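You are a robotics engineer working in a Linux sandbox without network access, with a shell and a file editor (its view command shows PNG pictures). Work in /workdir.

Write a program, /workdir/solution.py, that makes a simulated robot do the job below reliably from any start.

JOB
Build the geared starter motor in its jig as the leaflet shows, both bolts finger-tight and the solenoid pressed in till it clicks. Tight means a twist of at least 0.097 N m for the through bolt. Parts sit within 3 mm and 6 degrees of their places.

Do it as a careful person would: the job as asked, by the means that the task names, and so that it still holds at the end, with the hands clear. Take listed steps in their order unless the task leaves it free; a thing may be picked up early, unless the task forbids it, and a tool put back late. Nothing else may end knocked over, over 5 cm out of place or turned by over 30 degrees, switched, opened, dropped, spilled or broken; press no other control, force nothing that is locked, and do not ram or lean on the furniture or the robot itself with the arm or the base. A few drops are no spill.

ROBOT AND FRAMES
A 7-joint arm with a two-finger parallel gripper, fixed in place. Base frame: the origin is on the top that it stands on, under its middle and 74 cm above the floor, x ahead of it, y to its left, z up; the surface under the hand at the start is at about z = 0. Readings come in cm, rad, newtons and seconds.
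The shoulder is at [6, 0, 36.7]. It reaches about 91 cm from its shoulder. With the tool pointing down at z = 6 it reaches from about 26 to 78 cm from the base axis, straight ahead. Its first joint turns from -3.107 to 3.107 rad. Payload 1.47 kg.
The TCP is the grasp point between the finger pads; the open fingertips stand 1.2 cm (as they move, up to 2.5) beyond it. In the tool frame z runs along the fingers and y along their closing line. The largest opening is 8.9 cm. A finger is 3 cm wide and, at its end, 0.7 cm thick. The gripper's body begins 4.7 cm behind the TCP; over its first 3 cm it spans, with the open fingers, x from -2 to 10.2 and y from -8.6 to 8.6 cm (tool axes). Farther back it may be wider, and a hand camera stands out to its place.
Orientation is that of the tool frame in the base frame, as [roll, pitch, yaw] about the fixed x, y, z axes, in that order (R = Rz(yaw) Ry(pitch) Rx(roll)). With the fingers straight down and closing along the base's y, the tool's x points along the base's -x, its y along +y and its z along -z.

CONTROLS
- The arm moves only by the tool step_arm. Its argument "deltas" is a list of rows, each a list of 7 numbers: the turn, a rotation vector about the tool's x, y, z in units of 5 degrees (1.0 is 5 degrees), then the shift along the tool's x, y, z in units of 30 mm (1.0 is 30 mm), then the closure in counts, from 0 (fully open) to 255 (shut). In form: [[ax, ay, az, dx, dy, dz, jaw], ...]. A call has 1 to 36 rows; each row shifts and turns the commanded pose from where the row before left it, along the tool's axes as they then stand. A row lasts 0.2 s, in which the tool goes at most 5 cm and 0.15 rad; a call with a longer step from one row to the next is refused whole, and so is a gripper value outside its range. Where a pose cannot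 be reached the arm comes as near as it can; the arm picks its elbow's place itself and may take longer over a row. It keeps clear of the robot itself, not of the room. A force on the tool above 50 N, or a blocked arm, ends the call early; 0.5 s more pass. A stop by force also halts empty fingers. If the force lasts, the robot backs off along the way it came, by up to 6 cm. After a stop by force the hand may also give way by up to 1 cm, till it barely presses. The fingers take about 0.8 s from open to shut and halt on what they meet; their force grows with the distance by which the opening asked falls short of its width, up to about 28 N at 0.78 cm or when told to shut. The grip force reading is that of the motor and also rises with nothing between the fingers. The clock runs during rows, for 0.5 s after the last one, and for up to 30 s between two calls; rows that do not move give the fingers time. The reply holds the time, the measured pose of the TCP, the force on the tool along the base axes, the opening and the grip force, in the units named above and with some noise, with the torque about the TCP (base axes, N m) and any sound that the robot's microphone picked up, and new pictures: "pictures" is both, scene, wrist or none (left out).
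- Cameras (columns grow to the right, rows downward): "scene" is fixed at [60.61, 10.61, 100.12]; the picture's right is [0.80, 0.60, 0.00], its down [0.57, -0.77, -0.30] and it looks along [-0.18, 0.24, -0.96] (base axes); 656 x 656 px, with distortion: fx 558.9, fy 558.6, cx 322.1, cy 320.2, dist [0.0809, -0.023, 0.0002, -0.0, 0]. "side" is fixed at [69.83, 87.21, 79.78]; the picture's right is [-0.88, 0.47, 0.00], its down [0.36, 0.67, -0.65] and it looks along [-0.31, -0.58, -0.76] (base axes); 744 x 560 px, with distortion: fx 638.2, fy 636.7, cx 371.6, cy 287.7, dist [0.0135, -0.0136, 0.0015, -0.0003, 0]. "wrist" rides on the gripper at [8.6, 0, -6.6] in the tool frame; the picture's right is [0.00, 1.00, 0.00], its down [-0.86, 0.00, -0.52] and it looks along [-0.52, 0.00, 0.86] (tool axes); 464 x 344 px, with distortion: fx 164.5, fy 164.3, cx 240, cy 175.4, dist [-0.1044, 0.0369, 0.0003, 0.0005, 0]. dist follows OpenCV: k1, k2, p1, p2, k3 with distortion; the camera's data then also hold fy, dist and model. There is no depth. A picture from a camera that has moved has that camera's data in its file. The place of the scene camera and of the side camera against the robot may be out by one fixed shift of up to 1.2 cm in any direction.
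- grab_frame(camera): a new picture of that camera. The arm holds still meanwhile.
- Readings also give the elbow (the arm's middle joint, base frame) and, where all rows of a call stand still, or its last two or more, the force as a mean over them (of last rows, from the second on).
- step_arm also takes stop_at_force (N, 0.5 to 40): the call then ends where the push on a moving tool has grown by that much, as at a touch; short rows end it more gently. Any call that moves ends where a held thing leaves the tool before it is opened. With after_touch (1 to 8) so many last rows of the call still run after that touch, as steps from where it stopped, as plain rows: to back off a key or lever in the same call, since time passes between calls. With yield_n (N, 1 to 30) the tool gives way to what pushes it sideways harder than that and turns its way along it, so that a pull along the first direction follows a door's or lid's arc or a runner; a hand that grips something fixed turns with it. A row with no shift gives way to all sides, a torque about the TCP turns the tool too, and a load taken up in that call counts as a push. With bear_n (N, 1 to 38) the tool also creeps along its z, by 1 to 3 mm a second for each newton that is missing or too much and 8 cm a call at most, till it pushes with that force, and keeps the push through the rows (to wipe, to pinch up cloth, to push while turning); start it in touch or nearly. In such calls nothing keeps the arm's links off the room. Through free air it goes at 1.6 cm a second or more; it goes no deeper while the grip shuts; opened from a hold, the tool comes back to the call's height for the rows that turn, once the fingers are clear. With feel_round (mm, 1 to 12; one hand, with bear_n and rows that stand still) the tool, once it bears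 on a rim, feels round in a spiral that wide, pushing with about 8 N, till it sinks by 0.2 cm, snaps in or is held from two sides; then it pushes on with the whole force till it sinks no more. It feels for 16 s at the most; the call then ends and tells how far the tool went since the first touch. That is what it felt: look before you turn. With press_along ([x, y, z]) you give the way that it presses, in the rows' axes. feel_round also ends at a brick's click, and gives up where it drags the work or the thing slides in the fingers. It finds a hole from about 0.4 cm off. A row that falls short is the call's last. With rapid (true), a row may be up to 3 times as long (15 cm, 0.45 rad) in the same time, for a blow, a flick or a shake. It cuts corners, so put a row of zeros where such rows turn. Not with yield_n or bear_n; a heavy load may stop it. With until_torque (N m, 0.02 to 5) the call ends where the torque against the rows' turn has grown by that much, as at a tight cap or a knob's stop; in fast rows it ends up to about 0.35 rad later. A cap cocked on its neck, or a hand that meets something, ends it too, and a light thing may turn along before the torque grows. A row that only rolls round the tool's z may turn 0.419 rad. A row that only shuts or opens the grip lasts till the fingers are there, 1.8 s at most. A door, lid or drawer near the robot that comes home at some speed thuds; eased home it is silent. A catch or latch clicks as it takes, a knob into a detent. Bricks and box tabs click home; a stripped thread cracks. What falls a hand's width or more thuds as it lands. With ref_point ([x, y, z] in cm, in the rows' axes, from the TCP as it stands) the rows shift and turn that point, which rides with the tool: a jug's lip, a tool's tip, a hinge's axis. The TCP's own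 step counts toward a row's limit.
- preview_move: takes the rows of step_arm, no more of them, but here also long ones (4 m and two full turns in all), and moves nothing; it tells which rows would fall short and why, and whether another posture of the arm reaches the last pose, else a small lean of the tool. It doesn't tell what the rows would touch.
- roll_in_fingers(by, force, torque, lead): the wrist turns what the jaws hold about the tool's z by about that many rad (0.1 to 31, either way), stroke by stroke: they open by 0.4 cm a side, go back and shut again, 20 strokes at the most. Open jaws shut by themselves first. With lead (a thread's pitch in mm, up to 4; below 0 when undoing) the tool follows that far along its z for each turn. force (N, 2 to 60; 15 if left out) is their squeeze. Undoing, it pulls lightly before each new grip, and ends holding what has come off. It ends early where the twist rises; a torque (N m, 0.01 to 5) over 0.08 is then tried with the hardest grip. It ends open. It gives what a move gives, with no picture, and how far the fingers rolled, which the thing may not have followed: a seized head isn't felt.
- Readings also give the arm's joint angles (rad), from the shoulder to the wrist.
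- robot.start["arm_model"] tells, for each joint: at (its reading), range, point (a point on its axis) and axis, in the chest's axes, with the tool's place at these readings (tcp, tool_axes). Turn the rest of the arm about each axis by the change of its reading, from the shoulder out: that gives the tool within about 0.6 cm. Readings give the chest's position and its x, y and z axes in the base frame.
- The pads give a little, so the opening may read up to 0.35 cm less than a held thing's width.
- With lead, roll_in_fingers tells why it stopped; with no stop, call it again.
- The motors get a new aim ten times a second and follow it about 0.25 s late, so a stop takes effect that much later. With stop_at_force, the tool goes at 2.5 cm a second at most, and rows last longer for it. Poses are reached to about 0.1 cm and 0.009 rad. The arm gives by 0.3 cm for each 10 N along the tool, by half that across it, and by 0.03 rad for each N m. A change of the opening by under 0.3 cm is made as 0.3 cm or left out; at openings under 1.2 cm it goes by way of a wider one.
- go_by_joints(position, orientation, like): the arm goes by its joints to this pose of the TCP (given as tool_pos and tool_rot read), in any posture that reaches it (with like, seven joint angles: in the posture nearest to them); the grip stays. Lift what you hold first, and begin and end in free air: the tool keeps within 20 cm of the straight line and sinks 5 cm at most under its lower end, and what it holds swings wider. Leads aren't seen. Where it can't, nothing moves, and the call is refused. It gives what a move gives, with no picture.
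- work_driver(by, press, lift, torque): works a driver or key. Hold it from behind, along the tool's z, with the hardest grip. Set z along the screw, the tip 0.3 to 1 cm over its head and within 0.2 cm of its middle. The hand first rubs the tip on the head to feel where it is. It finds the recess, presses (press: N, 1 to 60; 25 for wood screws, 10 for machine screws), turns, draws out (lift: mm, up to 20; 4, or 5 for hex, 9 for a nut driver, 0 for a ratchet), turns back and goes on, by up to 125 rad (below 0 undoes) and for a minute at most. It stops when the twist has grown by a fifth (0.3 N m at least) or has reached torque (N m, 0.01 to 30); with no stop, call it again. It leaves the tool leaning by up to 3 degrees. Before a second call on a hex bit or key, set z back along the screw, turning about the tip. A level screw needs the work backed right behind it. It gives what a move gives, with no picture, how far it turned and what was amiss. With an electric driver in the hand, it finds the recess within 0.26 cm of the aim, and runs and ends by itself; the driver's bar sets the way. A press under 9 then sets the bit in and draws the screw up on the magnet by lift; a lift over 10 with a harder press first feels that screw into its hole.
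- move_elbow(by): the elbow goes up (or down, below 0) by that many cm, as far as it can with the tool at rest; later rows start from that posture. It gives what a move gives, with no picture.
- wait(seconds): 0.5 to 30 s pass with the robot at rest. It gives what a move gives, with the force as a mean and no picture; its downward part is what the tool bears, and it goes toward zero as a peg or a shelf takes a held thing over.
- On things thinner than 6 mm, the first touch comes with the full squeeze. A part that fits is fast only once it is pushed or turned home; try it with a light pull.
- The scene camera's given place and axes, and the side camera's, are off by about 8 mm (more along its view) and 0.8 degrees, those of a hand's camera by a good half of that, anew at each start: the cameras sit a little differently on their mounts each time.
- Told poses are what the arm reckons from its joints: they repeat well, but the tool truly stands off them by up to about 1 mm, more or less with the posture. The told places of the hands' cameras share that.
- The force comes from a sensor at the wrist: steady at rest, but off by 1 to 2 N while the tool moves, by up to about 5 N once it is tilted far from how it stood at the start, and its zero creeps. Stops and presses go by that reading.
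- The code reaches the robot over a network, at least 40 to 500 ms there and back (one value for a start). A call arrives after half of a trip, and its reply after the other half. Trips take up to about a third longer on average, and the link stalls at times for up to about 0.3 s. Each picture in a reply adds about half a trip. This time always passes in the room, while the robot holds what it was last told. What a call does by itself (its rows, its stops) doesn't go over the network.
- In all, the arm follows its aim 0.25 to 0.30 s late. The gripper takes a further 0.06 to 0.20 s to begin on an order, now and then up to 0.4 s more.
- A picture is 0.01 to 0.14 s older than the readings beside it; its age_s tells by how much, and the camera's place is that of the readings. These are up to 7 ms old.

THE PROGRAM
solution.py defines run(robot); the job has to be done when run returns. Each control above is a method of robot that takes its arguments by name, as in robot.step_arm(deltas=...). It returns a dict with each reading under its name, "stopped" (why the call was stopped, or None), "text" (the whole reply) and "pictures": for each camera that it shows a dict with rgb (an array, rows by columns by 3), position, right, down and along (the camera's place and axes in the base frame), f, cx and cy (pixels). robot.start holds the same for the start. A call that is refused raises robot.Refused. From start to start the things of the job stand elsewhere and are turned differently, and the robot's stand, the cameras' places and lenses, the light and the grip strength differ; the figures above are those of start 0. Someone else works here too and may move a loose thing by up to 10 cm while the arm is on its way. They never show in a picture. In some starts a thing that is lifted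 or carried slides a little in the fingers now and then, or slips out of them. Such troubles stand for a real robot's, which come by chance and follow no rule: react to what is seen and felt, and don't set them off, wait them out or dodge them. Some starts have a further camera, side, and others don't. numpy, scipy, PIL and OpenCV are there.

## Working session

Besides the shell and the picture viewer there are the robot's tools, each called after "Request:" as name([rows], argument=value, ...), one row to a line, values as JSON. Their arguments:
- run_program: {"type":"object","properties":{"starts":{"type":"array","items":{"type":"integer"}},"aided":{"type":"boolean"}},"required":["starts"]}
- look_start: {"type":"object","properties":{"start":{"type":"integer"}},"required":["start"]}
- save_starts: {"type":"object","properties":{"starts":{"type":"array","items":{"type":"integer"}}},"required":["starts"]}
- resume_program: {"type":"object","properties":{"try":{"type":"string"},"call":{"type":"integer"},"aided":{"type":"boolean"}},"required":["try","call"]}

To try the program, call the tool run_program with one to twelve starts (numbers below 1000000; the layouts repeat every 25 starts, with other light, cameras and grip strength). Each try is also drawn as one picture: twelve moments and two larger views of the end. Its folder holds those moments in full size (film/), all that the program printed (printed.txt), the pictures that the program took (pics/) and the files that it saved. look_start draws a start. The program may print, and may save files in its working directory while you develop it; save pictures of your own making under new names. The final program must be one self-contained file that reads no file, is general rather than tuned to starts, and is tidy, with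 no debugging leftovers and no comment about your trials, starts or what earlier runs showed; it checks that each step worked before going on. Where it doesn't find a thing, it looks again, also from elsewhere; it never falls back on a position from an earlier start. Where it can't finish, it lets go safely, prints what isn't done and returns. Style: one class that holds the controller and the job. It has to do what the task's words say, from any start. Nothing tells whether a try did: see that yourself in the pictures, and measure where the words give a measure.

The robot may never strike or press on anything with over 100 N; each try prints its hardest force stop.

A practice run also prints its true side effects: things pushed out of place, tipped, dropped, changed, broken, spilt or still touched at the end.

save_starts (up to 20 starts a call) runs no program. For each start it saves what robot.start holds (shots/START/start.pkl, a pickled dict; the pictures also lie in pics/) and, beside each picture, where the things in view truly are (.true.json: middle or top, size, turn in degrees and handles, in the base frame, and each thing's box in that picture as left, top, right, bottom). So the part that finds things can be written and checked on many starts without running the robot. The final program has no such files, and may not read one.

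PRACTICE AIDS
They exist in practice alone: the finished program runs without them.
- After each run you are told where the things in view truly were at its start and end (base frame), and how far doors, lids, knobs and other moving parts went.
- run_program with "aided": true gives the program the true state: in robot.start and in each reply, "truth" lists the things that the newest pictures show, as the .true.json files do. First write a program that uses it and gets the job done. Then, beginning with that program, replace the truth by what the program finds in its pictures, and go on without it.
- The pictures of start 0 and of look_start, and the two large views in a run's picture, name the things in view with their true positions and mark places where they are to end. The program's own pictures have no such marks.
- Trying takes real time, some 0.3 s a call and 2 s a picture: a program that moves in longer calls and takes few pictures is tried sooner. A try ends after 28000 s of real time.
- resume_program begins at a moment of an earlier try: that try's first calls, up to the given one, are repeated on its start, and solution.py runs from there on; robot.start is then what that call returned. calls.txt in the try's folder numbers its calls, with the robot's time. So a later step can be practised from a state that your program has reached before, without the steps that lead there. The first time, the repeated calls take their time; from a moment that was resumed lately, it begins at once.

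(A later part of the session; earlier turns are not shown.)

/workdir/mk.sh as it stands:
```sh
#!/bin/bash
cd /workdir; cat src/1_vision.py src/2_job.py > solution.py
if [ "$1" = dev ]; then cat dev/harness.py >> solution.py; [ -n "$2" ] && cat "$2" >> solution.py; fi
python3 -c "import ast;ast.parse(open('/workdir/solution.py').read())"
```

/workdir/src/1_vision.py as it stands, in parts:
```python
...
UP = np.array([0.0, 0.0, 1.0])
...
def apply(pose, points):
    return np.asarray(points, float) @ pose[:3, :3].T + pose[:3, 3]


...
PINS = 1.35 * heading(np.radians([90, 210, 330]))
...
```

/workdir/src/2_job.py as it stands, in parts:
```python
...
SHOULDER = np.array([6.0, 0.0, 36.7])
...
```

```bash
cd /workdir && cat src/2_job.py
```

```text
# -------------------------------------------------------------------------------- arm

SHOULDER = np.array([6.0, 0.0, 36.7])
WIDEST = 8.88
ROLL_LIMIT = 2.7


def azimuth(point):
    return np.arctan2(point[1] - SHOULDER[1], point[0] - SHOULDER[0])


def pointing_down(point, yaw, lean=0.0):
    """A tool pose with its x along yaw, leaning about the fingers' closing line."""
    return shift(*point) @ turn(z=yaw) @ turn(x=np.pi) @ turn(y=lean)


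def polar(tool):
    """Azimuth, radius and height of the tool round the first joint, its yaw and its lean."""
    point = tool[:3, 3]
    local = turn(z=-azimuth(point)) @ tool
    lean = swing(-UP, local[:3, 2])
    return np.r_[azimuth(point), np.linalg.norm(point[:2] - SHOULDER[:2]), point[2],
                 yaw_of(turn(*-lean) @ local), lean]


def from_polar(values):
    return (shift(*SHOULDER[:2]) @ turn(z=values[0]) @ shift(values[1], 0, values[2])
            @ turn(*values[4:]) @ pointing_down((0, 0, 0), values[3]))


def reachable(tool):
    """Whether the arm gets there with its elbow up and its last joint off its stops."""
    inward = unit(apply(inverse(tool), SHOULDER) * (1, 1, 0))
    wrist = apply(tool, 7.6 * inward - 24.7 * UP)
    roll = max(abs(np.arctan2(inward[1], -inward[0])), abs(polar(tool)[3]))
    return 14.0 < np.linalg.norm(wrist - SHOULDER) < 64.3 and roll < ROLL_LIMIT


def raised(pose, by):
    return shift(z=by) @ pose


# -------------------------------------------------------------------------------- job

# folds: the turns by which a part is the same in its place (0: round)
# width, flats: its width between the fingers, and the directions in which they may close
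# tips, offset: the fingertips' height over its foot, and its place along the fingers' width
# seat, lead: the height of its foot in the jig, and from how far over that it is guided
Part = namedtuple('Part', 'name model folds width flats tips offset seat lead')
SQUARE, HEXAGON = np.arange(4) * np.pi / 2, np.arange(6) * np.pi / 3
PARTS = {part.name: part for part in (
    Part('drive shaft', SHAFT, 3, 4.4, None, 5.42, 0.0, 0.8, 5.2),
    *[Part(f'planet gear {n}', PLANET, 0, 1.6, None, 0.25, 0.7, 6.8, 1.0) for n in (1, 2, 3)],
    Part('ring gear', RING, 0, 5.4, None, 0.8, 0.0, DECK, 1.9),
    Part('gear shield', SHIELD, 0, 2.35, None, 0.58, 0.0, 8.4, 0.2),
    Part('armature', ARMATURE, 0, 2.2, None, 7.0, 0.0, 6.9, 2.9),
    Part('field casing', CASING, 0, 6.2, None, 5.8, 0.0, DECK, 10.8),
    Part('brush plate', BRUSH_PLATE, 4, 4.8, SQUARE, 0.48, 0.0, 14.2, 2.6),
    Part('end cover', COVER, 2, 2.35, None, 2.28, 0.0, 14.5, 2.3),
    *[Part(f'through bolt {n}', BOLT, 0, 1.2, HEXAGON, 11.75, 0.0, 5.0, 11.6) for n in (1, 2)],
    Part('solenoid', SOLENOID, 2, 4.0, None, 4.0, -0.4, 4.5, 1.5))}
RACK_PLACES = {'armature': (16.96, 5.32, 2.7), 'solenoid': (16.96, -10.28, 4.1),
               'through bolt 1': (26.46, 2.22, 0.0), 'through bolt 2': (26.46, -4.18, 0.0)}
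CARRY_HEIGHT = 9.8


class Trouble(Exception):
    """A step did not work."""


class StarterBuilder:
    """Moves the arm, keeps track of the things on the bench and does the job."""

    def __init__(self, robot):
        self.robot = robot
        self.jaw = 0
        self.mount = np.eye(4)
        self.jig = None
        self.fixed = [Thing(STAND, np.eye(4))]
        self.loose = {}
        self.built = {}
        self.held = None
        self.in_hand = None
        self.note(robot.start)

    # ---- moving

    def note(self, reply):
        self.reply = reply
        self.tool = shift(*reply['tool_pos'])
        self.tool[:3, :3] = Rotation.from_euler('xyz', reply['tool_rot']).as_matrix()
        self.opening = reply['grip_width']
        return reply

    def step(self, rows, **options):
        return self.note(self.robot.step_arm(deltas=rows, **options))

    def still(self, count=1, **options):
        return self.step([[0, 0, 0, 0, 0, 0, self.jaw]] * count, **options)

    def follow(self, path, speed=18.0, **options):
        """Goes through the poses in straight lines. Returns whether it got to the end."""
        rows, last = [], self.tool
        for pose in path:
            spin = Rotation.from_matrix(last[:3, :3].T @ pose[:3, :3]).as_rotvec()
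            way = pose[:3, 3] - last[:3, 3]
            count = int(max(np.linalg.norm(way) / (0.2 * speed), np.linalg.norm(spin) / 0.14)) + 1
            for i in range(count):
                axes = (last @ turn(*spin * i / count))[:3, :3]
                rows.append([*(np.degrees(spin) / 5 / count).tolist(),
                             *(way @ axes / 3 / count).tolist(), self.jaw])
            last = pose
        return not any(self.step(rows[i:i + 36], **options)['stopped']
                       for i in range(0, len(rows), 36))

    def settle(self, pose):
        """Takes out what is left of a move's error."""
        for _ in range(3):
            error = inverse(pose) @ self.tool
            if (np.linalg.norm(error[:3, 3]) < 0.035
                    and Rotation.from_matrix(error[:3, :3]).magnitude() < 0.005):
                break
            self.follow([pose], 5.0)

    def travel(self, goal):
        """Goes to a pose over everything that is known to stand on the bench."""
        start, end = polar(self.tool), polar(goal)
        change = end - start
        length = np.hypot(change[0] * max(start[1], end[1]), change[1])
        spin = abs(change[0] + change[3]) + np.linalg.norm(change[4:])
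        path = []
        if length > 0.6 or spin > 0.08:
            points, things = self.moving_points(), self.things()
            path = [from_polar(values) for values in
                    np.linspace(start, end, int(max(length / 3, spin / 0.13)) + 2)]
            heights = np.array([self.free_height(pose, points, things) for pose in path])
            heights = np.max([heights, np.r_[heights[1:], 0], np.r_[0, heights[:-1]]], 0)
            heights = np.maximum(heights, np.linspace(start[2], end[2], len(path)))
            heights = np.minimum(np.maximum.accumulate(heights),
                                 np.maximum.accumulate(heights[::-1])[::-1])
            path = [raised(pose, height - pose[2, 3]) for pose, height in zip(path, heights)]
        if not self.follow(path + [goal]):
            raise Trouble('the arm was stopped on its way')

    @staticmethod
    def free_height(tool, points, things):
        points = apply(tool, points)
        lift = CARRY_HEIGHT - points[:, 2].min()
        while tool[2, 3] + lift < 40 and clearance(points + lift * UP, things, 1.6) < 1.5:
            lift += 1.0
        return tool[2, 3] + lift

    def moving_points(self):
        points = hand_points(self.opening)
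        if self.held:
            points = np.vstack([points, apply(self.in_hand, self.held.model.points[::2])])
        return points

    def grip(self, opening):
        self.jaw = int(np.clip(round((WIDEST - opening) / 0.03497), 0, 255))
        self.still(2)

    def raise_elbow(self, pose):
        """Goes to a pose in free air in the plain posture, with the elbow on top."""
        angle, _, _, yaw = polar(pose)[:4]
        self.note(self.robot.go_by_joints(
            position=pose[:3, 3].tolist(), like=[float(angle), 0, 0, 2.2, 0, 1, float(-yaw)],
            orientation=Rotation.from_matrix(pose[:3, :3]).as_euler('xyz').tolist()))

    # ---- seeing

    def things(self, but=None, jig=None):
        """Everything known on the bench, but for one part."""
        jig = self.jig if jig is None else jig
        poses = {**self.loose, **{name: jig @ pose for name, pose in self.built.items()}}
        things = [Thing(PARTS[name].model, pose) for name, pose in poses.items() if name != but]
        if jig is not None and but != 'jig':
            things.append(Thing(JIG, jig))
        return self.fixed + things

    def look(self):
        picture = self.still(pictures='wrist')['pictures']['wrist']
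        fingers = Thing(Model(hand_prisms(self.opening), None, None), self.tool)
        return make_view(picture, self.mount, [fingers])

    def overview(self, camera='scene'):
        return make_view(self.robot.grab_frame(camera=camera)['pictures'][camera])

    @staticmethod
    def spot_jig(view, poses, radius):
        best = Fit(None, 0.0)
        for rough in colour_search(view, JIG, poses, radius, count=2):
            pose = scan_level(view, Thing(JIG, rough.pose), [], 1.0)
            fit = fit_pose([view], Thing(JIG, pose), [], [2, 2, 2, 0, 0, 0.2], (6, 4, 3, 2, 1.5, 1.5))
            if rough.score > 0.4 and fit.score > max(best.score, 0.6):
                best = fit
        return best.pose

    def find_jig(self):
        """Finds the jig with the scene camera, swinging the arm aside if it is in the way."""
        self.follow([raised(self.tool, max(0, 36 - self.tool[2, 3]))])
        poses = [shift(30, 0) @ turn(z=a) @ shift(0, 1.8) for a in np.arange(36) * np.pi / 18]
        for angle in (None, -0.9, 0.9, 0.0):
            if angle is not None:
                self.travel(from_polar([angle, 28, 38, 0, 0, 0, 0]))
            self.jig = self.spot_jig(self.overview(), poses, 65)
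            if self.jig is not None:
                self.jig[2, 3] = 0
                return
        raise Trouble('the jig was not found')

    def calibrate_hand_camera(self):
        """Looks at the jig from all round to learn how the hand's camera sits on its mount."""
        def over_jig(yaw, height, back):
            yaw += azimuth(self.jig[:3, 3])
            return pointing_down(apply(self.jig, (0, -2, height)) - back * heading(yaw), yaw)

        self.travel(over_jig(0, 36, 0))
        self.raise_elbow(over_jig(0, 36, 0))
        self.park()
        self.survey(self.aligned_overview())
        views, points = [], hand_points(self.opening)
        for yaw, height, back in ((2.1, 22, 2), (2.1, 13, 5), (0.7, 13, 0), (0, 22, 6),
                                  (-0.7, 13, 5), (-2.1, 13, 0), (-2.1, 22, 6)):
            pose = over_jig(yaw, height, back)
            while pose[2, 3] < 36 and clearance(apply(pose, points), self.things(), 4.0) < 3.5:
                pose = raised(pose, 1.0)
            self.travel(pose)
            view = self.look()
            seen = self.spot_jig(view, [self.jig], 5)
            if seen is not None:
                views.append((view, seen))
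        if len(views) < 4:
            raise Trouble('the hand camera does not see the jig')
        self.mount, jig, error = calibrate(views, self.jig, [])
        if error > 0.6:
            raise Trouble('the views of the jig do not agree')
        correction = jig @ inverse(self.jig)
        self.jig = jig
        self.loose = {name: correction @ pose for name, pose in self.loose.items()}
        self.fixed[1:] = [Thing(shape, correction @ pose) for shape, pose in self.fixed[1:]]

    def park(self):
        """Draws the arm back out of the scene camera's view of the bench."""
        self.travel(from_polar([azimuth(self.jig[:3, 3]), 24, 38, 0, 0, 0, 0]))

    def aligned_overview(self, camera='scene'):
        """A picture from a fixed camera, whose place is corrected by where it shows the jig."""
        view = self.overview(camera)
        seen = self.spot_jig(view, [self.jig], 5)
        return view if seen is None else view._replace(pose=self.jig @ inverse(seen) @ view.pose)

    def find_leaflet(self, view):
        poses = [self.jig @ shift(0, 16) @ turn(z=a) @ turn(x=LEAFLET_SLOPE)
                 for a in np.radians(np.arange(-24, 25, 4))]
        pose = colour_search(view, LEAFLET, poses, 18)[0].pose
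        line = np.arange(-2, 2.1, 0.25)
        turns = [turn_about(pose[:3, 3], (0, 0, a)) for a in np.arange(-0.16, 0.16, 0.01)]
        moves = [shift(x, y) @ spin for spin in turns for x in line for y in line]
        return Thing(LEAFLET, edge_scan(view, Thing(LEAFLET, pose), [], moves))

    @staticmethod
    def candidates(view, part, pose, radius, others, count):
        """Places round a pose where the view seems to show the part standing."""
        period = 2 * np.pi / (len(part.flats) if part.flats is not None else max(part.folds, 1))
        keyed = bool(part.folds) or part.flats is not None
        poses = [pose @ turn(z=a) for a in (np.arange(0, period, 0.27) if keyed else [0])]
        fits = []
        for rough in colour_search(view, part.model, poses, radius, others, count):
            if rough.score < 0.35:
                continue
            found = scan_level(view, Thing(part.model, rough.pose), others, 0.4)
            if keyed:
                found = scan_yaw(view, Thing(part.model, found), others, period)
            fit = fit_pose([view], Thing(part.model, found), others,
                           [1, 1, 0.02, 0, 0, 0.3 * keyed], (2.5, 1.5, 1.5))
            if fit.score > 0.5:
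                fits.append(Fit(fit.pose, fit.score * rough.score))
        return fits

    def survey(self, view):
        """Finds the leaflet and the loose parts in a picture of the whole bench."""
        self.fixed[1:] = [Thing(RACKS, self.jig), self.find_leaflet(view)]
        self.loose = {name: self.jig @ shift(*place) for name, place in RACK_PLACES.items()}
        for kind in ('end cover', 'brush plate', 'gear shield', 'field casing', 'ring gear',
                     'drive shaft', 'planet gear'):
            names = [name for name in PARTS if name.startswith(kind)]
            fits = [fit for x in (-32, -10, 12, 34) for y in (-16, 6) for fit in self.candidates(
                view, PARTS[names[0]], self.jig @ shift(x, y), 11.5, self.things(), len(names) + 1)]
            for fit in sorted(fits, key=lambda fit: -fit.score):
                if names and fit.score > 0.3 and clearance(fit.pose[None, :3, 3] + 0.2 * UP, self.things()) > 0.3:
                    self.loose[names.pop(0)] = raised(fit.pose, -fit.pose[2, 3])

    def see_jig(self, view):
        """The jig's pose as it appears from the arm's present posture."""
        others = self.things(but='jig')
        if self.held:
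            others.append(Thing(self.held.model, self.tool @ self.in_hand))
        fit = fit_pose([view], Thing(JIG, self.jig), others, [0.2, 0.2, 0.2, 0, 0, 0.01])
        if fit.score < 0.5:
            raise Trouble('the jig is not seen in its place')
        return fit.pose

    # ---- picking up

    def seat_of(self, part):
        """Where the part belongs, in the jig's frame."""
        number = int(part.name[-1]) - 1 if part.name[-1].isdigit() else 0
        x = y = 0.0
        if part.model is PLANET:
            x, y, _ = apply(self.built['drive shaft'], PINS[number] + 6.95 * UP)
        elif part.model is BOLT:
            x = BOLT_SPAN * (1 - 2 * number)
        elif part.model is SOLENOID:
            y = SOCKET_Y
        return shift(x, y, part.seat)

    def plan_place(self, part, in_hand):
        """The part's seat, turned so that the hand has the most room, and that room."""
        seat, things = self.seat_of(part), self.things(but=part.name)
        points = hand_points(part.width + 0.8)
        best = Fit(None, -np.inf)
        count = part.folds or 24
        for angle in np.arange(count) * 2 * np.pi / count:
            tool = self.jig @ seat @ turn(z=angle) @ inverse(in_hand)
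            if reachable(tool) and reachable(raised(tool, part.lead + 2)):
                room = clearance(apply(raised(tool, 0.25), points), things, 1.0)
                score = room - 0.02 * abs(polar(tool)[3])
                if score > best.score:
                    best = Fit(seat @ turn(z=angle), score)
        return best

    def plan_grasp(self, part, pose):
        """The tool pose that takes the part with the most room and the least lean."""
        things, points = self.things(but=part.name), hand_points(part.width + 1.6)
        outward = azimuth(pose[:3, 3])
        if part.flats is not None:
            yaws = yaw_of(pose) + part.flats
        elif part.model is SOLENOID:
            yaws = yaw_of(pose) + SQUARE[1::2]
        else:
            yaws = outward + np.arange(24) * np.pi / 12
        options = []
        for degrees in (0, 6, 12, 18, 24, 30, 35, 40, 45, 50):
            for lean in {np.radians(degrees), -np.radians(degrees)}:
                along = part.offset if degrees < 10 else -np.sign(lean) * min(1.35, 0.9 + degrees / 80)
                height = part.tips + abs(np.sin(lean)) * (1.5 + np.sign(lean) * along)
                for yaw in yaws:
                    tool = (pointing_down(apply(pose, height * UP), yaw, lean)
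                            @ shift(-along, 0, -fingertip(part.width)))
                    if not all(reachable(raised(tool, up)) for up in (0, 4, 8, 12)):
                        continue
                    room = min(clearance(apply(raised(tool, up), points), things, 1.5)
                               for up in (0, 3, 6))
                    score = (room + 4 * min(room, 0.5) - 3 * abs(lean)
                             - 0.12 * abs(wrap(yaw - outward))
                             - 0.1 * abs(polar(tool)[3] - polar(self.tool)[3]))
                    if room > 0.1:
                        options.append(Fit(tool, score))
            if options and max(fit.score for fit in options) > 3.0 - 3 * np.radians(degrees):
                break
        for option in sorted(options, key=lambda fit: -fit.score):
            if self.plan_place(part, inverse(option.pose) @ pose).score > 0:
                return option.pose
        raise Trouble(f'the hand cannot get at the {part.name}')

    def locate(self, view, part):
        pose, others = self.loose[part.name], self.things(but=part.name)
        for radius, count in ((2.5, 1), (13, 4)):
            fits = [fit for fit in self.candidates(view, part, pose, radius, others, count)
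                    if fit.score > 0.33]
            if fits:
                found = max(fits, key=lambda fit: fit.score).pose
                return raised(found, pose[2, 3] - found[2, 3])
        raise Trouble(f'the {part.name} is not where it was')

    def pick(self, part):
        hover = part.model.points[:, 2].max() - part.tips + 5
        keyed = bool(part.folds) or part.flats is not None
        self.jaw = int((WIDEST - part.width - 1.6) / 0.03497)
        for _ in range(4):
            expected = self.loose[part.name]
            self.travel(raised(self.plan_grasp(part, expected), hover))
            above = self.look()
            pose = self.loose[part.name] = self.locate(above, part)
            grasp = self.plan_grasp(part, pose)
            if apart(grasp, self.tool) < 1.5 and abs(wrap(yaw_of(grasp) - yaw_of(self.tool))) < 0.3:
                break
        self.follow([raised(grasp, hover - 4)], 10.0)
        self.settle(raised(grasp, hover - 4))
        if not self.follow([grasp], 2.5, stop_at_force=6):
            raise Trouble(f'the fingers met something beside the {part.name}')
        fit = fit_pose([above, self.look()], Thing(part.model, pose), self.things(but=part.name),
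                       [0.3, 0.3, 0.1, 0, 0, 0.1 * keyed])
        if fit.score < 0.5:
            raise Trouble(f'the {part.name} is not between the fingers')
        self.grip(-1)
        self.still(2)
        if abs(self.opening - part.width + 0.15) > 0.45:
            raise Trouble(f'the fingers did not close on the {part.name}')
        self.held, self.in_hand = part, inverse(self.tool) @ fit.pose
        del self.loose[part.name]
        self.see_held(self.look())
        self.follow([raised(self.tool, 1.0)], 3.0)
        self.follow([raised(self.tool, 6.0)], 8.0)

    def see_held(self, view):
        part = self.held
        keyed = bool(part.folds) or part.flats is not None
        fit = fit_pose([view], Thing(part.model, self.tool @ self.in_hand), [],
                       [0.2, 0.2, 0.015, 0.01, 0.01, 0.1 * keyed], (4, 3, 2, 1.5, 1.5))
        if fit.score < 0.45:
            raise Trouble(f'the {part.name} is not seen in the fingers')
        self.in_hand = inverse(self.tool) @ fit.pose

    # ---- putting in

    def place(self, part):
        seat = self.plan_place(part, self.in_hand).pose
        self.travel(raised(self.jig @ seat @ inverse(self.in_hand), part.lead + 1.5))
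        view = self.look()
        self.see_held(view)
        home = self.see_jig(view) @ seat @ inverse(self.in_hand)
        self.follow([raised(home, part.lead + 0.5)], 5.0)
        self.settle(raised(home, part.lead + 0.5))
        self.follow([raised(home, -0.6)], 1.2, stop_at_force=4)
        self.still(2)
        self.look()
        self.grip(part.width + 0.8)
        self.held = None
        self.built[part.name] = seat
        self.follow([raised(self.tool, part.model.points[:, 2].max() - part.tips + 2.5)], 6.0)
        view = self.look()
        jig = self.see_jig(view)
        fit = fit_pose([view], Thing(part.model, jig @ seat), self.things(part.name, jig),
                       [0.3, 0.3, 0.3, 0.02, 0.02, 0.1 * bool(part.folds)], (4, 3, 2, 1.5, 1.5))
        self.built[part.name] = inverse(jig) @ fit.pose

    def build(self):
        self.find_jig()
        self.calibrate_hand_camera()
        for part in list(PARTS.values())[:10]:
            self.pick(part)
            self.place(part)


def run(robot):
    StarterBuilder(robot).build()
```

```bash
cd /workdir && cat dev/harness.py && cat dev/t_plan.py && cat dev/t_scene.py | head -60
```

```text
# ================================================================== DEV HARNESS
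import pickle, traceback, functools, os, time
np.set_printoptions(precision=3, suppress=True, linewidth=220)
_SKIP = ('t', 'tool_pos', 'tool_rot', 'wrist_force', 'torque', 'grip_width', 'gripper_force', 'joint angles', 'elbow', 'chest position', 'chest axes', 'taken', 'mean force')
_G = dict(n=0, truth=None, b=None, views=[], pic=0)
def _p6(T):
    l = swing(UP, T[:3, 2]); return np.r_[T[:3, 3], np.degrees(l[:2]), np.degrees(yaw_of(turn(*-l) @ T))].round(2)
class _Log:
    def __init__(s, r): s.r = r; s.start = r.start; s.Refused = r.Refused
    def __getattr__(s, name):
        f = getattr(s.r, name)
        def g(**k):
            try: o = f(**k)
            except s.Refused as e:
                print('   REFUSED', name, e); _G['n'] += 1; raise
            _G['n'] += 1
            if o.get('pictures'): _G['pic'] = _G['n']
            if o.get('truth') and o.get('pictures'): _G['truth'] = o['truth']
            a = {x: (len(y) if x == 'deltas' else np.round(y, 2).tolist() if isinstance(y, (list, float)) else y) for x, y in k.items() if x not in ('like', 'position', 'orientation')}
            ex = [l for l in o['text'].split('\n') if l.split(':')[0] not in _SKIP and not l.startswith('joints allow')]
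            if 'tool_pos' in o:
                print(f"  #{_G['n']} t{o['t']} {name[:4]}", *[f'{x[:4]}={y}' for x, y in a.items()], 'p', o['tool_pos'], 'F', o['wrist_force'], 'Tz', o['torque'][2], 'w', o['grip_width'], o['gripper_force'], 'q357', [round(o['joint angles'][i], 1) for i in (2, 4, 6)], *ex)
            else: print(f"  #{_G['n']}", name, a, *ex)
            return o
        return g
def _wrapf(name, after):
    f = globals()[name]
    @functools.wraps(f)
    def g(*a, **k):
        r = f(*a, **k); after(r, *a, **k); return r
    globals()[name] = g
def _wrapm(name, after=None, before=None):
    f = getattr(StarterBuilder, name, None)
    if f is None: return
    def g(s, *a, **k):
        if before: before(s, *a, **k)
        try: r = f(s, *a, **k)
        except Trouble as e:
            if not getattr(e, 'told', 0): print('!! TROUBLE in', name, ':', e); e.told = 1
            raise
        if after: after(s, r, *a, **k)
        return r
    setattr(StarterBuilder, name, g)
def _mname(m):
    return next((p.name.rstrip(' 123') for p in PARTS.values() if p.model is m), 'jig' if m is JIG else '?')
def _fit_after(r, views, thing, others, sigmas, *a, **k):
    if views[0].focal[0] > 300: return
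    n = _mname(thing.model); tr = ''
    c = apply(r.pose, (0, 0, thing.model.points[:, 2].max() / 2))
    T = [t for t in (_G['truth'] or []) if t['name'] == n]
    if T:
        t = min(T, key=lambda t: np.linalg.norm(c - t['centre'])); tr = f"truth {t['centre']} foot {t['foot_top_z'][0]} yaw {t['yaw']} tilt {t['tilt']}"
    print(f"    fit {n} {r.score:.2f}", _p6(r.pose), 'd', (r.pose[:3, 3] - thing.pose[:3, 3]).round(2), tr)
    _G['views'].append((_G['pic'], n, r.pose, r.score))
_wrapf('fit_pose', _fit_after)
_wrapf('calibrate', lambda r, *a: print('CAL mount', r[0][:3, 3], Rotation.from_matrix(r[0][:3, :3]).as_rotvec(), 'jig', _p6(r[1]), 'err', round(r[2], 3)))
_PICS = {}
def _state(s):
    d = {k: (v.copy() if isinstance(v, (dict, set, list)) else v) for k, v in s.__dict__.items() if k not in ('robot', 'reply', 'fixed', 'held')}
    d['fixed'] = [t.pose for t in s.fixed]; d['held'] = s.held and s.held.name
    return d
def _keep(s, v, *a, **k):
    _PICS[_G['n']] = dict(pose=v.pose, focal=v.focal, centre=v.centre, dist=v.dist, png=cv2.imencode('.png', v.image.astype(np.uint8))[1], wrist=bool(v.hand), state=_state(s), truth=_G['truth'])
_wrapm('look', _keep); _wrapm('overview', _keep)
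_STATES = {}
def _mark(tag):
    def f(s, part=None, *a, **k):
        print(f"== {tag} {part.name if part else ''} after call {_G['n']}"); _STATES[_G['n']] = _state(s)
    return f
for _n in ('pick', 'screw', 'press_home', 'put_back', 'search', 'set_upright'): _wrapm(_n, before=_mark(_n))
_wrapm('place', lambda s, r, part, *a: print('BUILT', part.name, _p6(s.built[part.name]) if part.name in s.built else None), _mark('place'))
_wrapm('see_held', lambda s, r, *a, **k: print('    in hand', _p6(turn(x=np.pi) @ s.in_hand)))
_wrapm('plan_grasp', lambda s, r, *a, **k: print('    grasp', polar(r)))
_wrapm('survey', lambda s, r, *a, **k: print('SURVEY', {n: _p6(p)[[0, 1, 5]].round(1).tolist() for n, p in s.loose.items()}, 'leaflet', _p6(s.fixed[-1].pose)))
def _restore(b, d):
    d = dict(d); b.held = PARTS.get(d.pop('held')); d.pop('tool'); d.pop('opening')
    b.fixed = [Thing(m, p) for m, p in zip((STAND, RACKS, LEAFLET), d.pop('fixed'))]; b.__dict__.update(d)
def _main(b): b.build()
def run(robot):
    b = StarterBuilder(_Log(robot)); _G['b'] = b; t0 = time.process_time()
    try: _main(b)
    except Exception: print('!! CRASH', traceback.format_exc())
    finally:
        pickle.dump(dict(pics=_PICS, fits=_G['views'], states=_STATES), open('dbg.pkl', 'wb'))
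    print('END cpu', round(time.process_time() - t0)); print(' ' * 3000)
from t_scene import *
exec(open('/workdir/src/2_job.py').read())
class R: pass
for i in map(int,sys.argv[1:]):
    t0=time.time()
    r=R();r.start=pickle.load(open(f'/workdir/shots/{i}/start.pkl','rb'));T=truth(i)
    r.grab_frame=lambda camera:r.start
    b=StarterBuilder(r)
    a=[x for x in T if x['name']=='armature'][0];b.jig=shift(*a['centre'][:2])@turn(z=np.radians(a['yaw']))@shift(-16.96,-5.32)
    b.survey(b.aligned_overview());t1=time.time()-t0
    out=[]
    for x in T:
        if x['name']=='leaflet':
            q=b.fixed[-1].pose;out.append('L%s'%np.r_[(inverse(shift(*x['centre'][:2])@turn(z=np.radians(x['yaw'])))@q)[:2,3],np.degrees(wrap(yaw_of(q)-np.radians(x['yaw'])))].round(1))
    for n,p in PARTS.items():
        if n not in b.loose: out.append('MISSING '+n);b.built[n]=b.seat_of(p);continue
        e=min(np.linalg.norm(b.loose[n][:2,3]-x['centre'][:2]) for x in T if n.startswith(x['name']))
        if e>.6: out.append(f'OFF {n} {e:.1f}')
        try:
            g=b.plan_grasp(p,b.loose[n]);pl=b.plan_place(p,inverse(g)@b.loose[n]);q=polar(g)
            room=clearance(apply(g,hand_points(p.width+1.6)),b.things(n))
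            if np.linalg.norm(q[4:])>.01 or room<.8: out.append(f'{n[:5]}{n[-1]} r{q[1]:.0f} lean{np.degrees(np.linalg.norm(q[4:])):.0f} y{q[3]:.1f} c{room:.1f}/{pl.score:.2f}')
        except Trouble as e: out.append('FAIL '+n+str(polar(b.loose[n])[1].round(1)))
        b.built[n]=b.seat_of(p);del b.loose[n]
    print(i,' | '.join(out),round(t1),round(time.time()-t0))
import sys,time,json,glob; sys.path.insert(0,'/workdir/dev')
from lib import grid,lab,pickle
exec(open('/workdir/src/1_vision.py').read())
np.set_printoptions(precision=2,suppress=True,linewidth=200)
def truth(i):
    T={}
    for f in glob.glob(f'/workdir/shots/{i}/pics/*.true.json'):
        for x in json.load(open(f))['things']: T[(x['name'],tuple(x['centre']))]=x
    return list(T.values())
def draw(view,things,z=1.5,im=None):
    if im is None: im=cv2.resize(view.image[:,:,::-1].astype(np.uint8),None,fx=z,fy=z,interpolation=cv2.INTER_CUBIC)
    for t in things:
        p,n,pol=visible_edges(view,t,[])
        for a in project(view,p): cv2.circle(im,tuple(np.round(((a+.5)*z-.5)*16).astype(int).tolist()),10,(255,0,255),-1,cv2.LINE_AA,4)
    return im
K={'drive shaft':(SHAFT,3),'planet gear':(PLANET,0),'ring gear':(RING,0),'gear shield':(SHIELD,0),'field casing':(CASING,0),'brush plate':(BRUSH_PLATE,4),'end cover':(COVER,2)}
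if __name__=='__main__':
  ims=[]
  for i in map(int,sys.argv[1:]):
    t0=time.time()
    v=make_view(pickle.load(open(f'/workdir/shots/{i}/start.pkl','rb'))['pictures']['scene']);T=truth(i)
    a=[x for x in T if x['name']=='armature'][0];J=shift(*a['centre'][:2])@turn(z=np.radians(a['yaw']))@shift(-17,-5.3)
    c=colour_search(v,JIG,[shift(35,0)@turn(z=y)@shift(0,1.8) for y in np.arange(36)*np.pi/18],60,count=3)
    fs=[fit_pose([v],Thing(JIG,scan_level(v,Thing(JIG,f.pose),[],1.0)),[],[2,2,1,0,0,.2],(4,3,2,1.5,1.5)) for f in c]
    f=fs[0];print(i,'jig',[(round(a.score,2),round(b.score,2)) for a,b in zip(c,fs)],(inverse(J)@f.pose)[:3,3],round(yaw_of(inverse(J)@f.pose),3),round(time.time()-t0,1))
    v=v._replace(pose=J@inverse(f.pose)@v.pose)
    fixed=[Thing(JIG,J),Thing(RACKS,J),Thing(STAND,np.eye(4))]
    l=colour_search(v,LEAFLET,[J@shift(0,16)@turn(z=y)@turn(x=LEAFLET_SLOPE) for y in np.radians(np.arange(-21,22,3))],16)[0]
    lf=fit_pose([v],Thing(LEAFLET,l.pose),[],[2,2,0,0,0,.1],(8,5,3,2,1.5))
    L=[x for x in T if x['name']=='leaflet']
    print('   leaflet',round(l.score,2),round(lf.score,2),[(np.r_[(inverse(shift(*x['centre'][:2])@turn(z=np.radians(x['yaw'])))@q.pose)[:2,3],np.degrees(wrap(yaw_of(q.pose)-np.radians(x['yaw'])))]) for x in L for q in(l,lf)])
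    things=fixed+[Thing(LEAFLET,lf.pose)];out=[]
    for name,(m,sym) in K.items():
        cs=[]
        for x in(-32,-10,12,34):
            for y in(-16,6):
                cs+=colour_search(v,m,[J@shift(x,y)@turn(z=a) for a in (np.arange(0,2*np.pi/sym,.27) if sym in(2,4) else [0])],11.5,things[:4],3)
        cs=sorted([c for c in cs if c.score>.3],key=lambda c:-c.score)[:8];R=[]
        for c in cs:
            f=fit_pose([v],Thing(m,scan_level(v,Thing(m,c.pose),things[:4],.4)),things[:4],[1,1,0,0,0,.3*bool(sym)],(2,1.5))
            e=min(np.linalg.norm(f.pose[:2,3]-x['centre'][:2]) for x in T if x['name']==name);R.append((e,c.score,f.score,f.pose))
            if e<1.5: things.append(Thing(m,f.pose))
        g=[r for r in R if r[0]<1.5];b=[r for r in R if r[0]>=1.5]
        n=sum(any(np.linalg.norm(r[3][:2,3]-x['centre'][:2])<1.5 for r in g) for x in T if x['name']==name)
        s=f"{name.split()[0][:4]}{n}"
        if g: w=min(g,key=lambda r:r[1]*r[2]) if m is PLANET else max(g,key=lambda r:r[1]*r[2]);s+=' e%.1f %.2f/%.2f'%w[:3]
        if b:
            w=max(b,key=lambda r:r[1]*r[2])
            if w[1]*w[2]>.25: s+=' X%.2f/%.2f'%w[1:3]+min(T,key=lambda x:np.linalg.norm(w[3][:2,3]-x['centre'][:2]))['name'][:3]
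        out.append(s)
    print('  ','|'.join(out),round(time.time()-t0,1))
    ims.append(lab(draw(v,things,1.2),i))
  grid(ims[:2],2,'/workdir/dev/a.png')
```

View /workdir/start0/pics/000_scene.png

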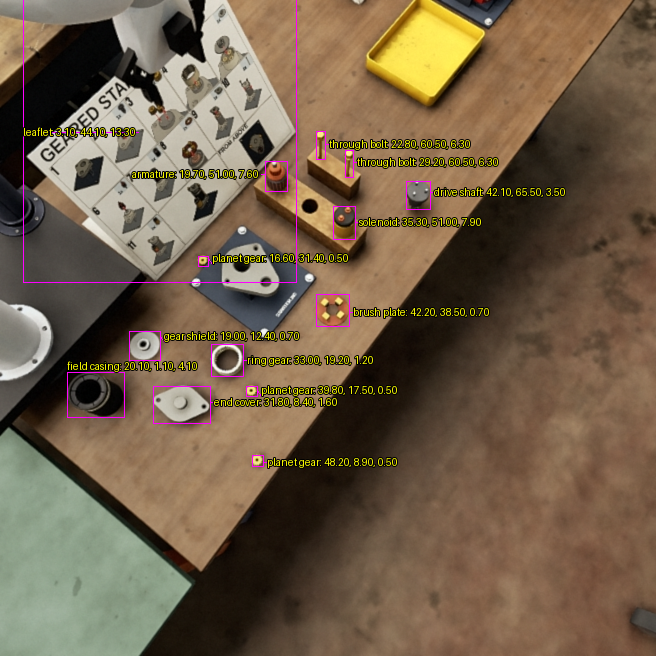

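```bash
cd /workdir && python3 - <<'E'
s=open('src/2_job.py').read()
s=s.replace("""            x, y, _ = apply(self.built['drive shaft'], PINS[number] + 6.95 * UP)
""","""            pins = apply(self.built['drive shaft'], PINS + 6.95 * UP)
            far_first = np.argsort(-np.linalg.norm(apply(self.jig, pins) - SHOULDER, axis=1))
            x, y, _ = pins[far_first[number]]
""")
open('src/2_job.py','w').write(s)
E
./mk.sh dev; nproc; cd dev && python3 t_plan.py 6 10 12
```

```text
2
6 fieldg r13 lean24 y-0.0 c2.6/1.00 4 6
10 plane1 r52 lean6 y-2.6 c0.7/0.11 4 9
12 L[-0.  -9.9 -0.7] | plane1 r45 lean12 y-0.0 c1.7/0.53 | FAIL planet gear 323.4 | armate r20 lean6 y-0.0 c2.7/1.00 | end cr r76 lean12 y0.0 c3.0/0.98 | throu1 r17 lean12 y-0.3 c3.0/0.38 3 8
```

Request:
run_program(starts=[7], aided=true)

```text
start 7: the program ran to its end; ended at 380 s after 271 calls; force stops 0; side effects: none; picture: runs/008_start7/film.png
truly, at the start (base frame, cm): drive shaft middle [39.0, -4.5, 3.5], turned 108.0 degrees; planet gear middle [60.0, -12.6, 0.5], turned 114.0 degrees; planet gear middle [76.6, -17.4, 0.5], turned 141.0 degrees; planet gear middle [57.2, -18.0, 0.5], turned 8.0 degrees; ring gear middle [50.2, 4.7, 1.2], turned -94.0 degrees; gear shield middle [55.0, -6.9, 0.7], turned 88.0 degrees; armature middle [27.4, -6.6, 7.6], turned 135.0 degrees; field casing middle [51.9, -37.1, 4.1], turned 16.0 degrees; brush plate middle [68.5, -16.2, 0.7], turned 70.0 degrees; end cover middle [69.4, -31.0, 1.6], turned 125.0 degrees; through bolt middle [27.4, 6.9, 6.3], turned 135.0 degrees; through bolt middle [22.8, 2.3, 6.3], turned 135.0 degrees; solenoid middle [38.4, 4.5, 7.9], turned 135.0 degrees
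truly, at the end (base frame, cm): drive shaft middle [43.2, -14.9, 4.5], turned 136.0 degrees; planet gear middle [44.5, -15.2, 7.5], turned -5.0 degrees; planet gear middle [42.2, -15.8, 7.5], turned 159.0 degrees; planet gear middle [42.8, -13.6, 7.5], turned -113.0 degrees; ring gear middle [43.1, -14.8, 7.2], turned 175.0 degrees; gear shield middle [43.2, -14.8, 8.8], turned 11.0 degrees; armature middle [43.2, -14.8, 11.9], turned 134.0 degrees; field casing middle [43.1, -14.8, 10.1], turned 31.0 degrees; brush plate middle [43.2, -14.8, 14.9], turned 45.0 degrees; end cover middle [43.2, -14.9, 16.1], turned 135.0 degrees; through bolt middle [27.4, 6.9, 6.3], turned 135.0 degrees; through bolt middle [22.8, 2.3, 6.3], turned 135.0 degrees; solenoid middle [38.4, 4.5, 7.9], turned 135.0 degrees; leaflet middle [32.4, -41.5, 13.3], turned 134.0 degrees
```

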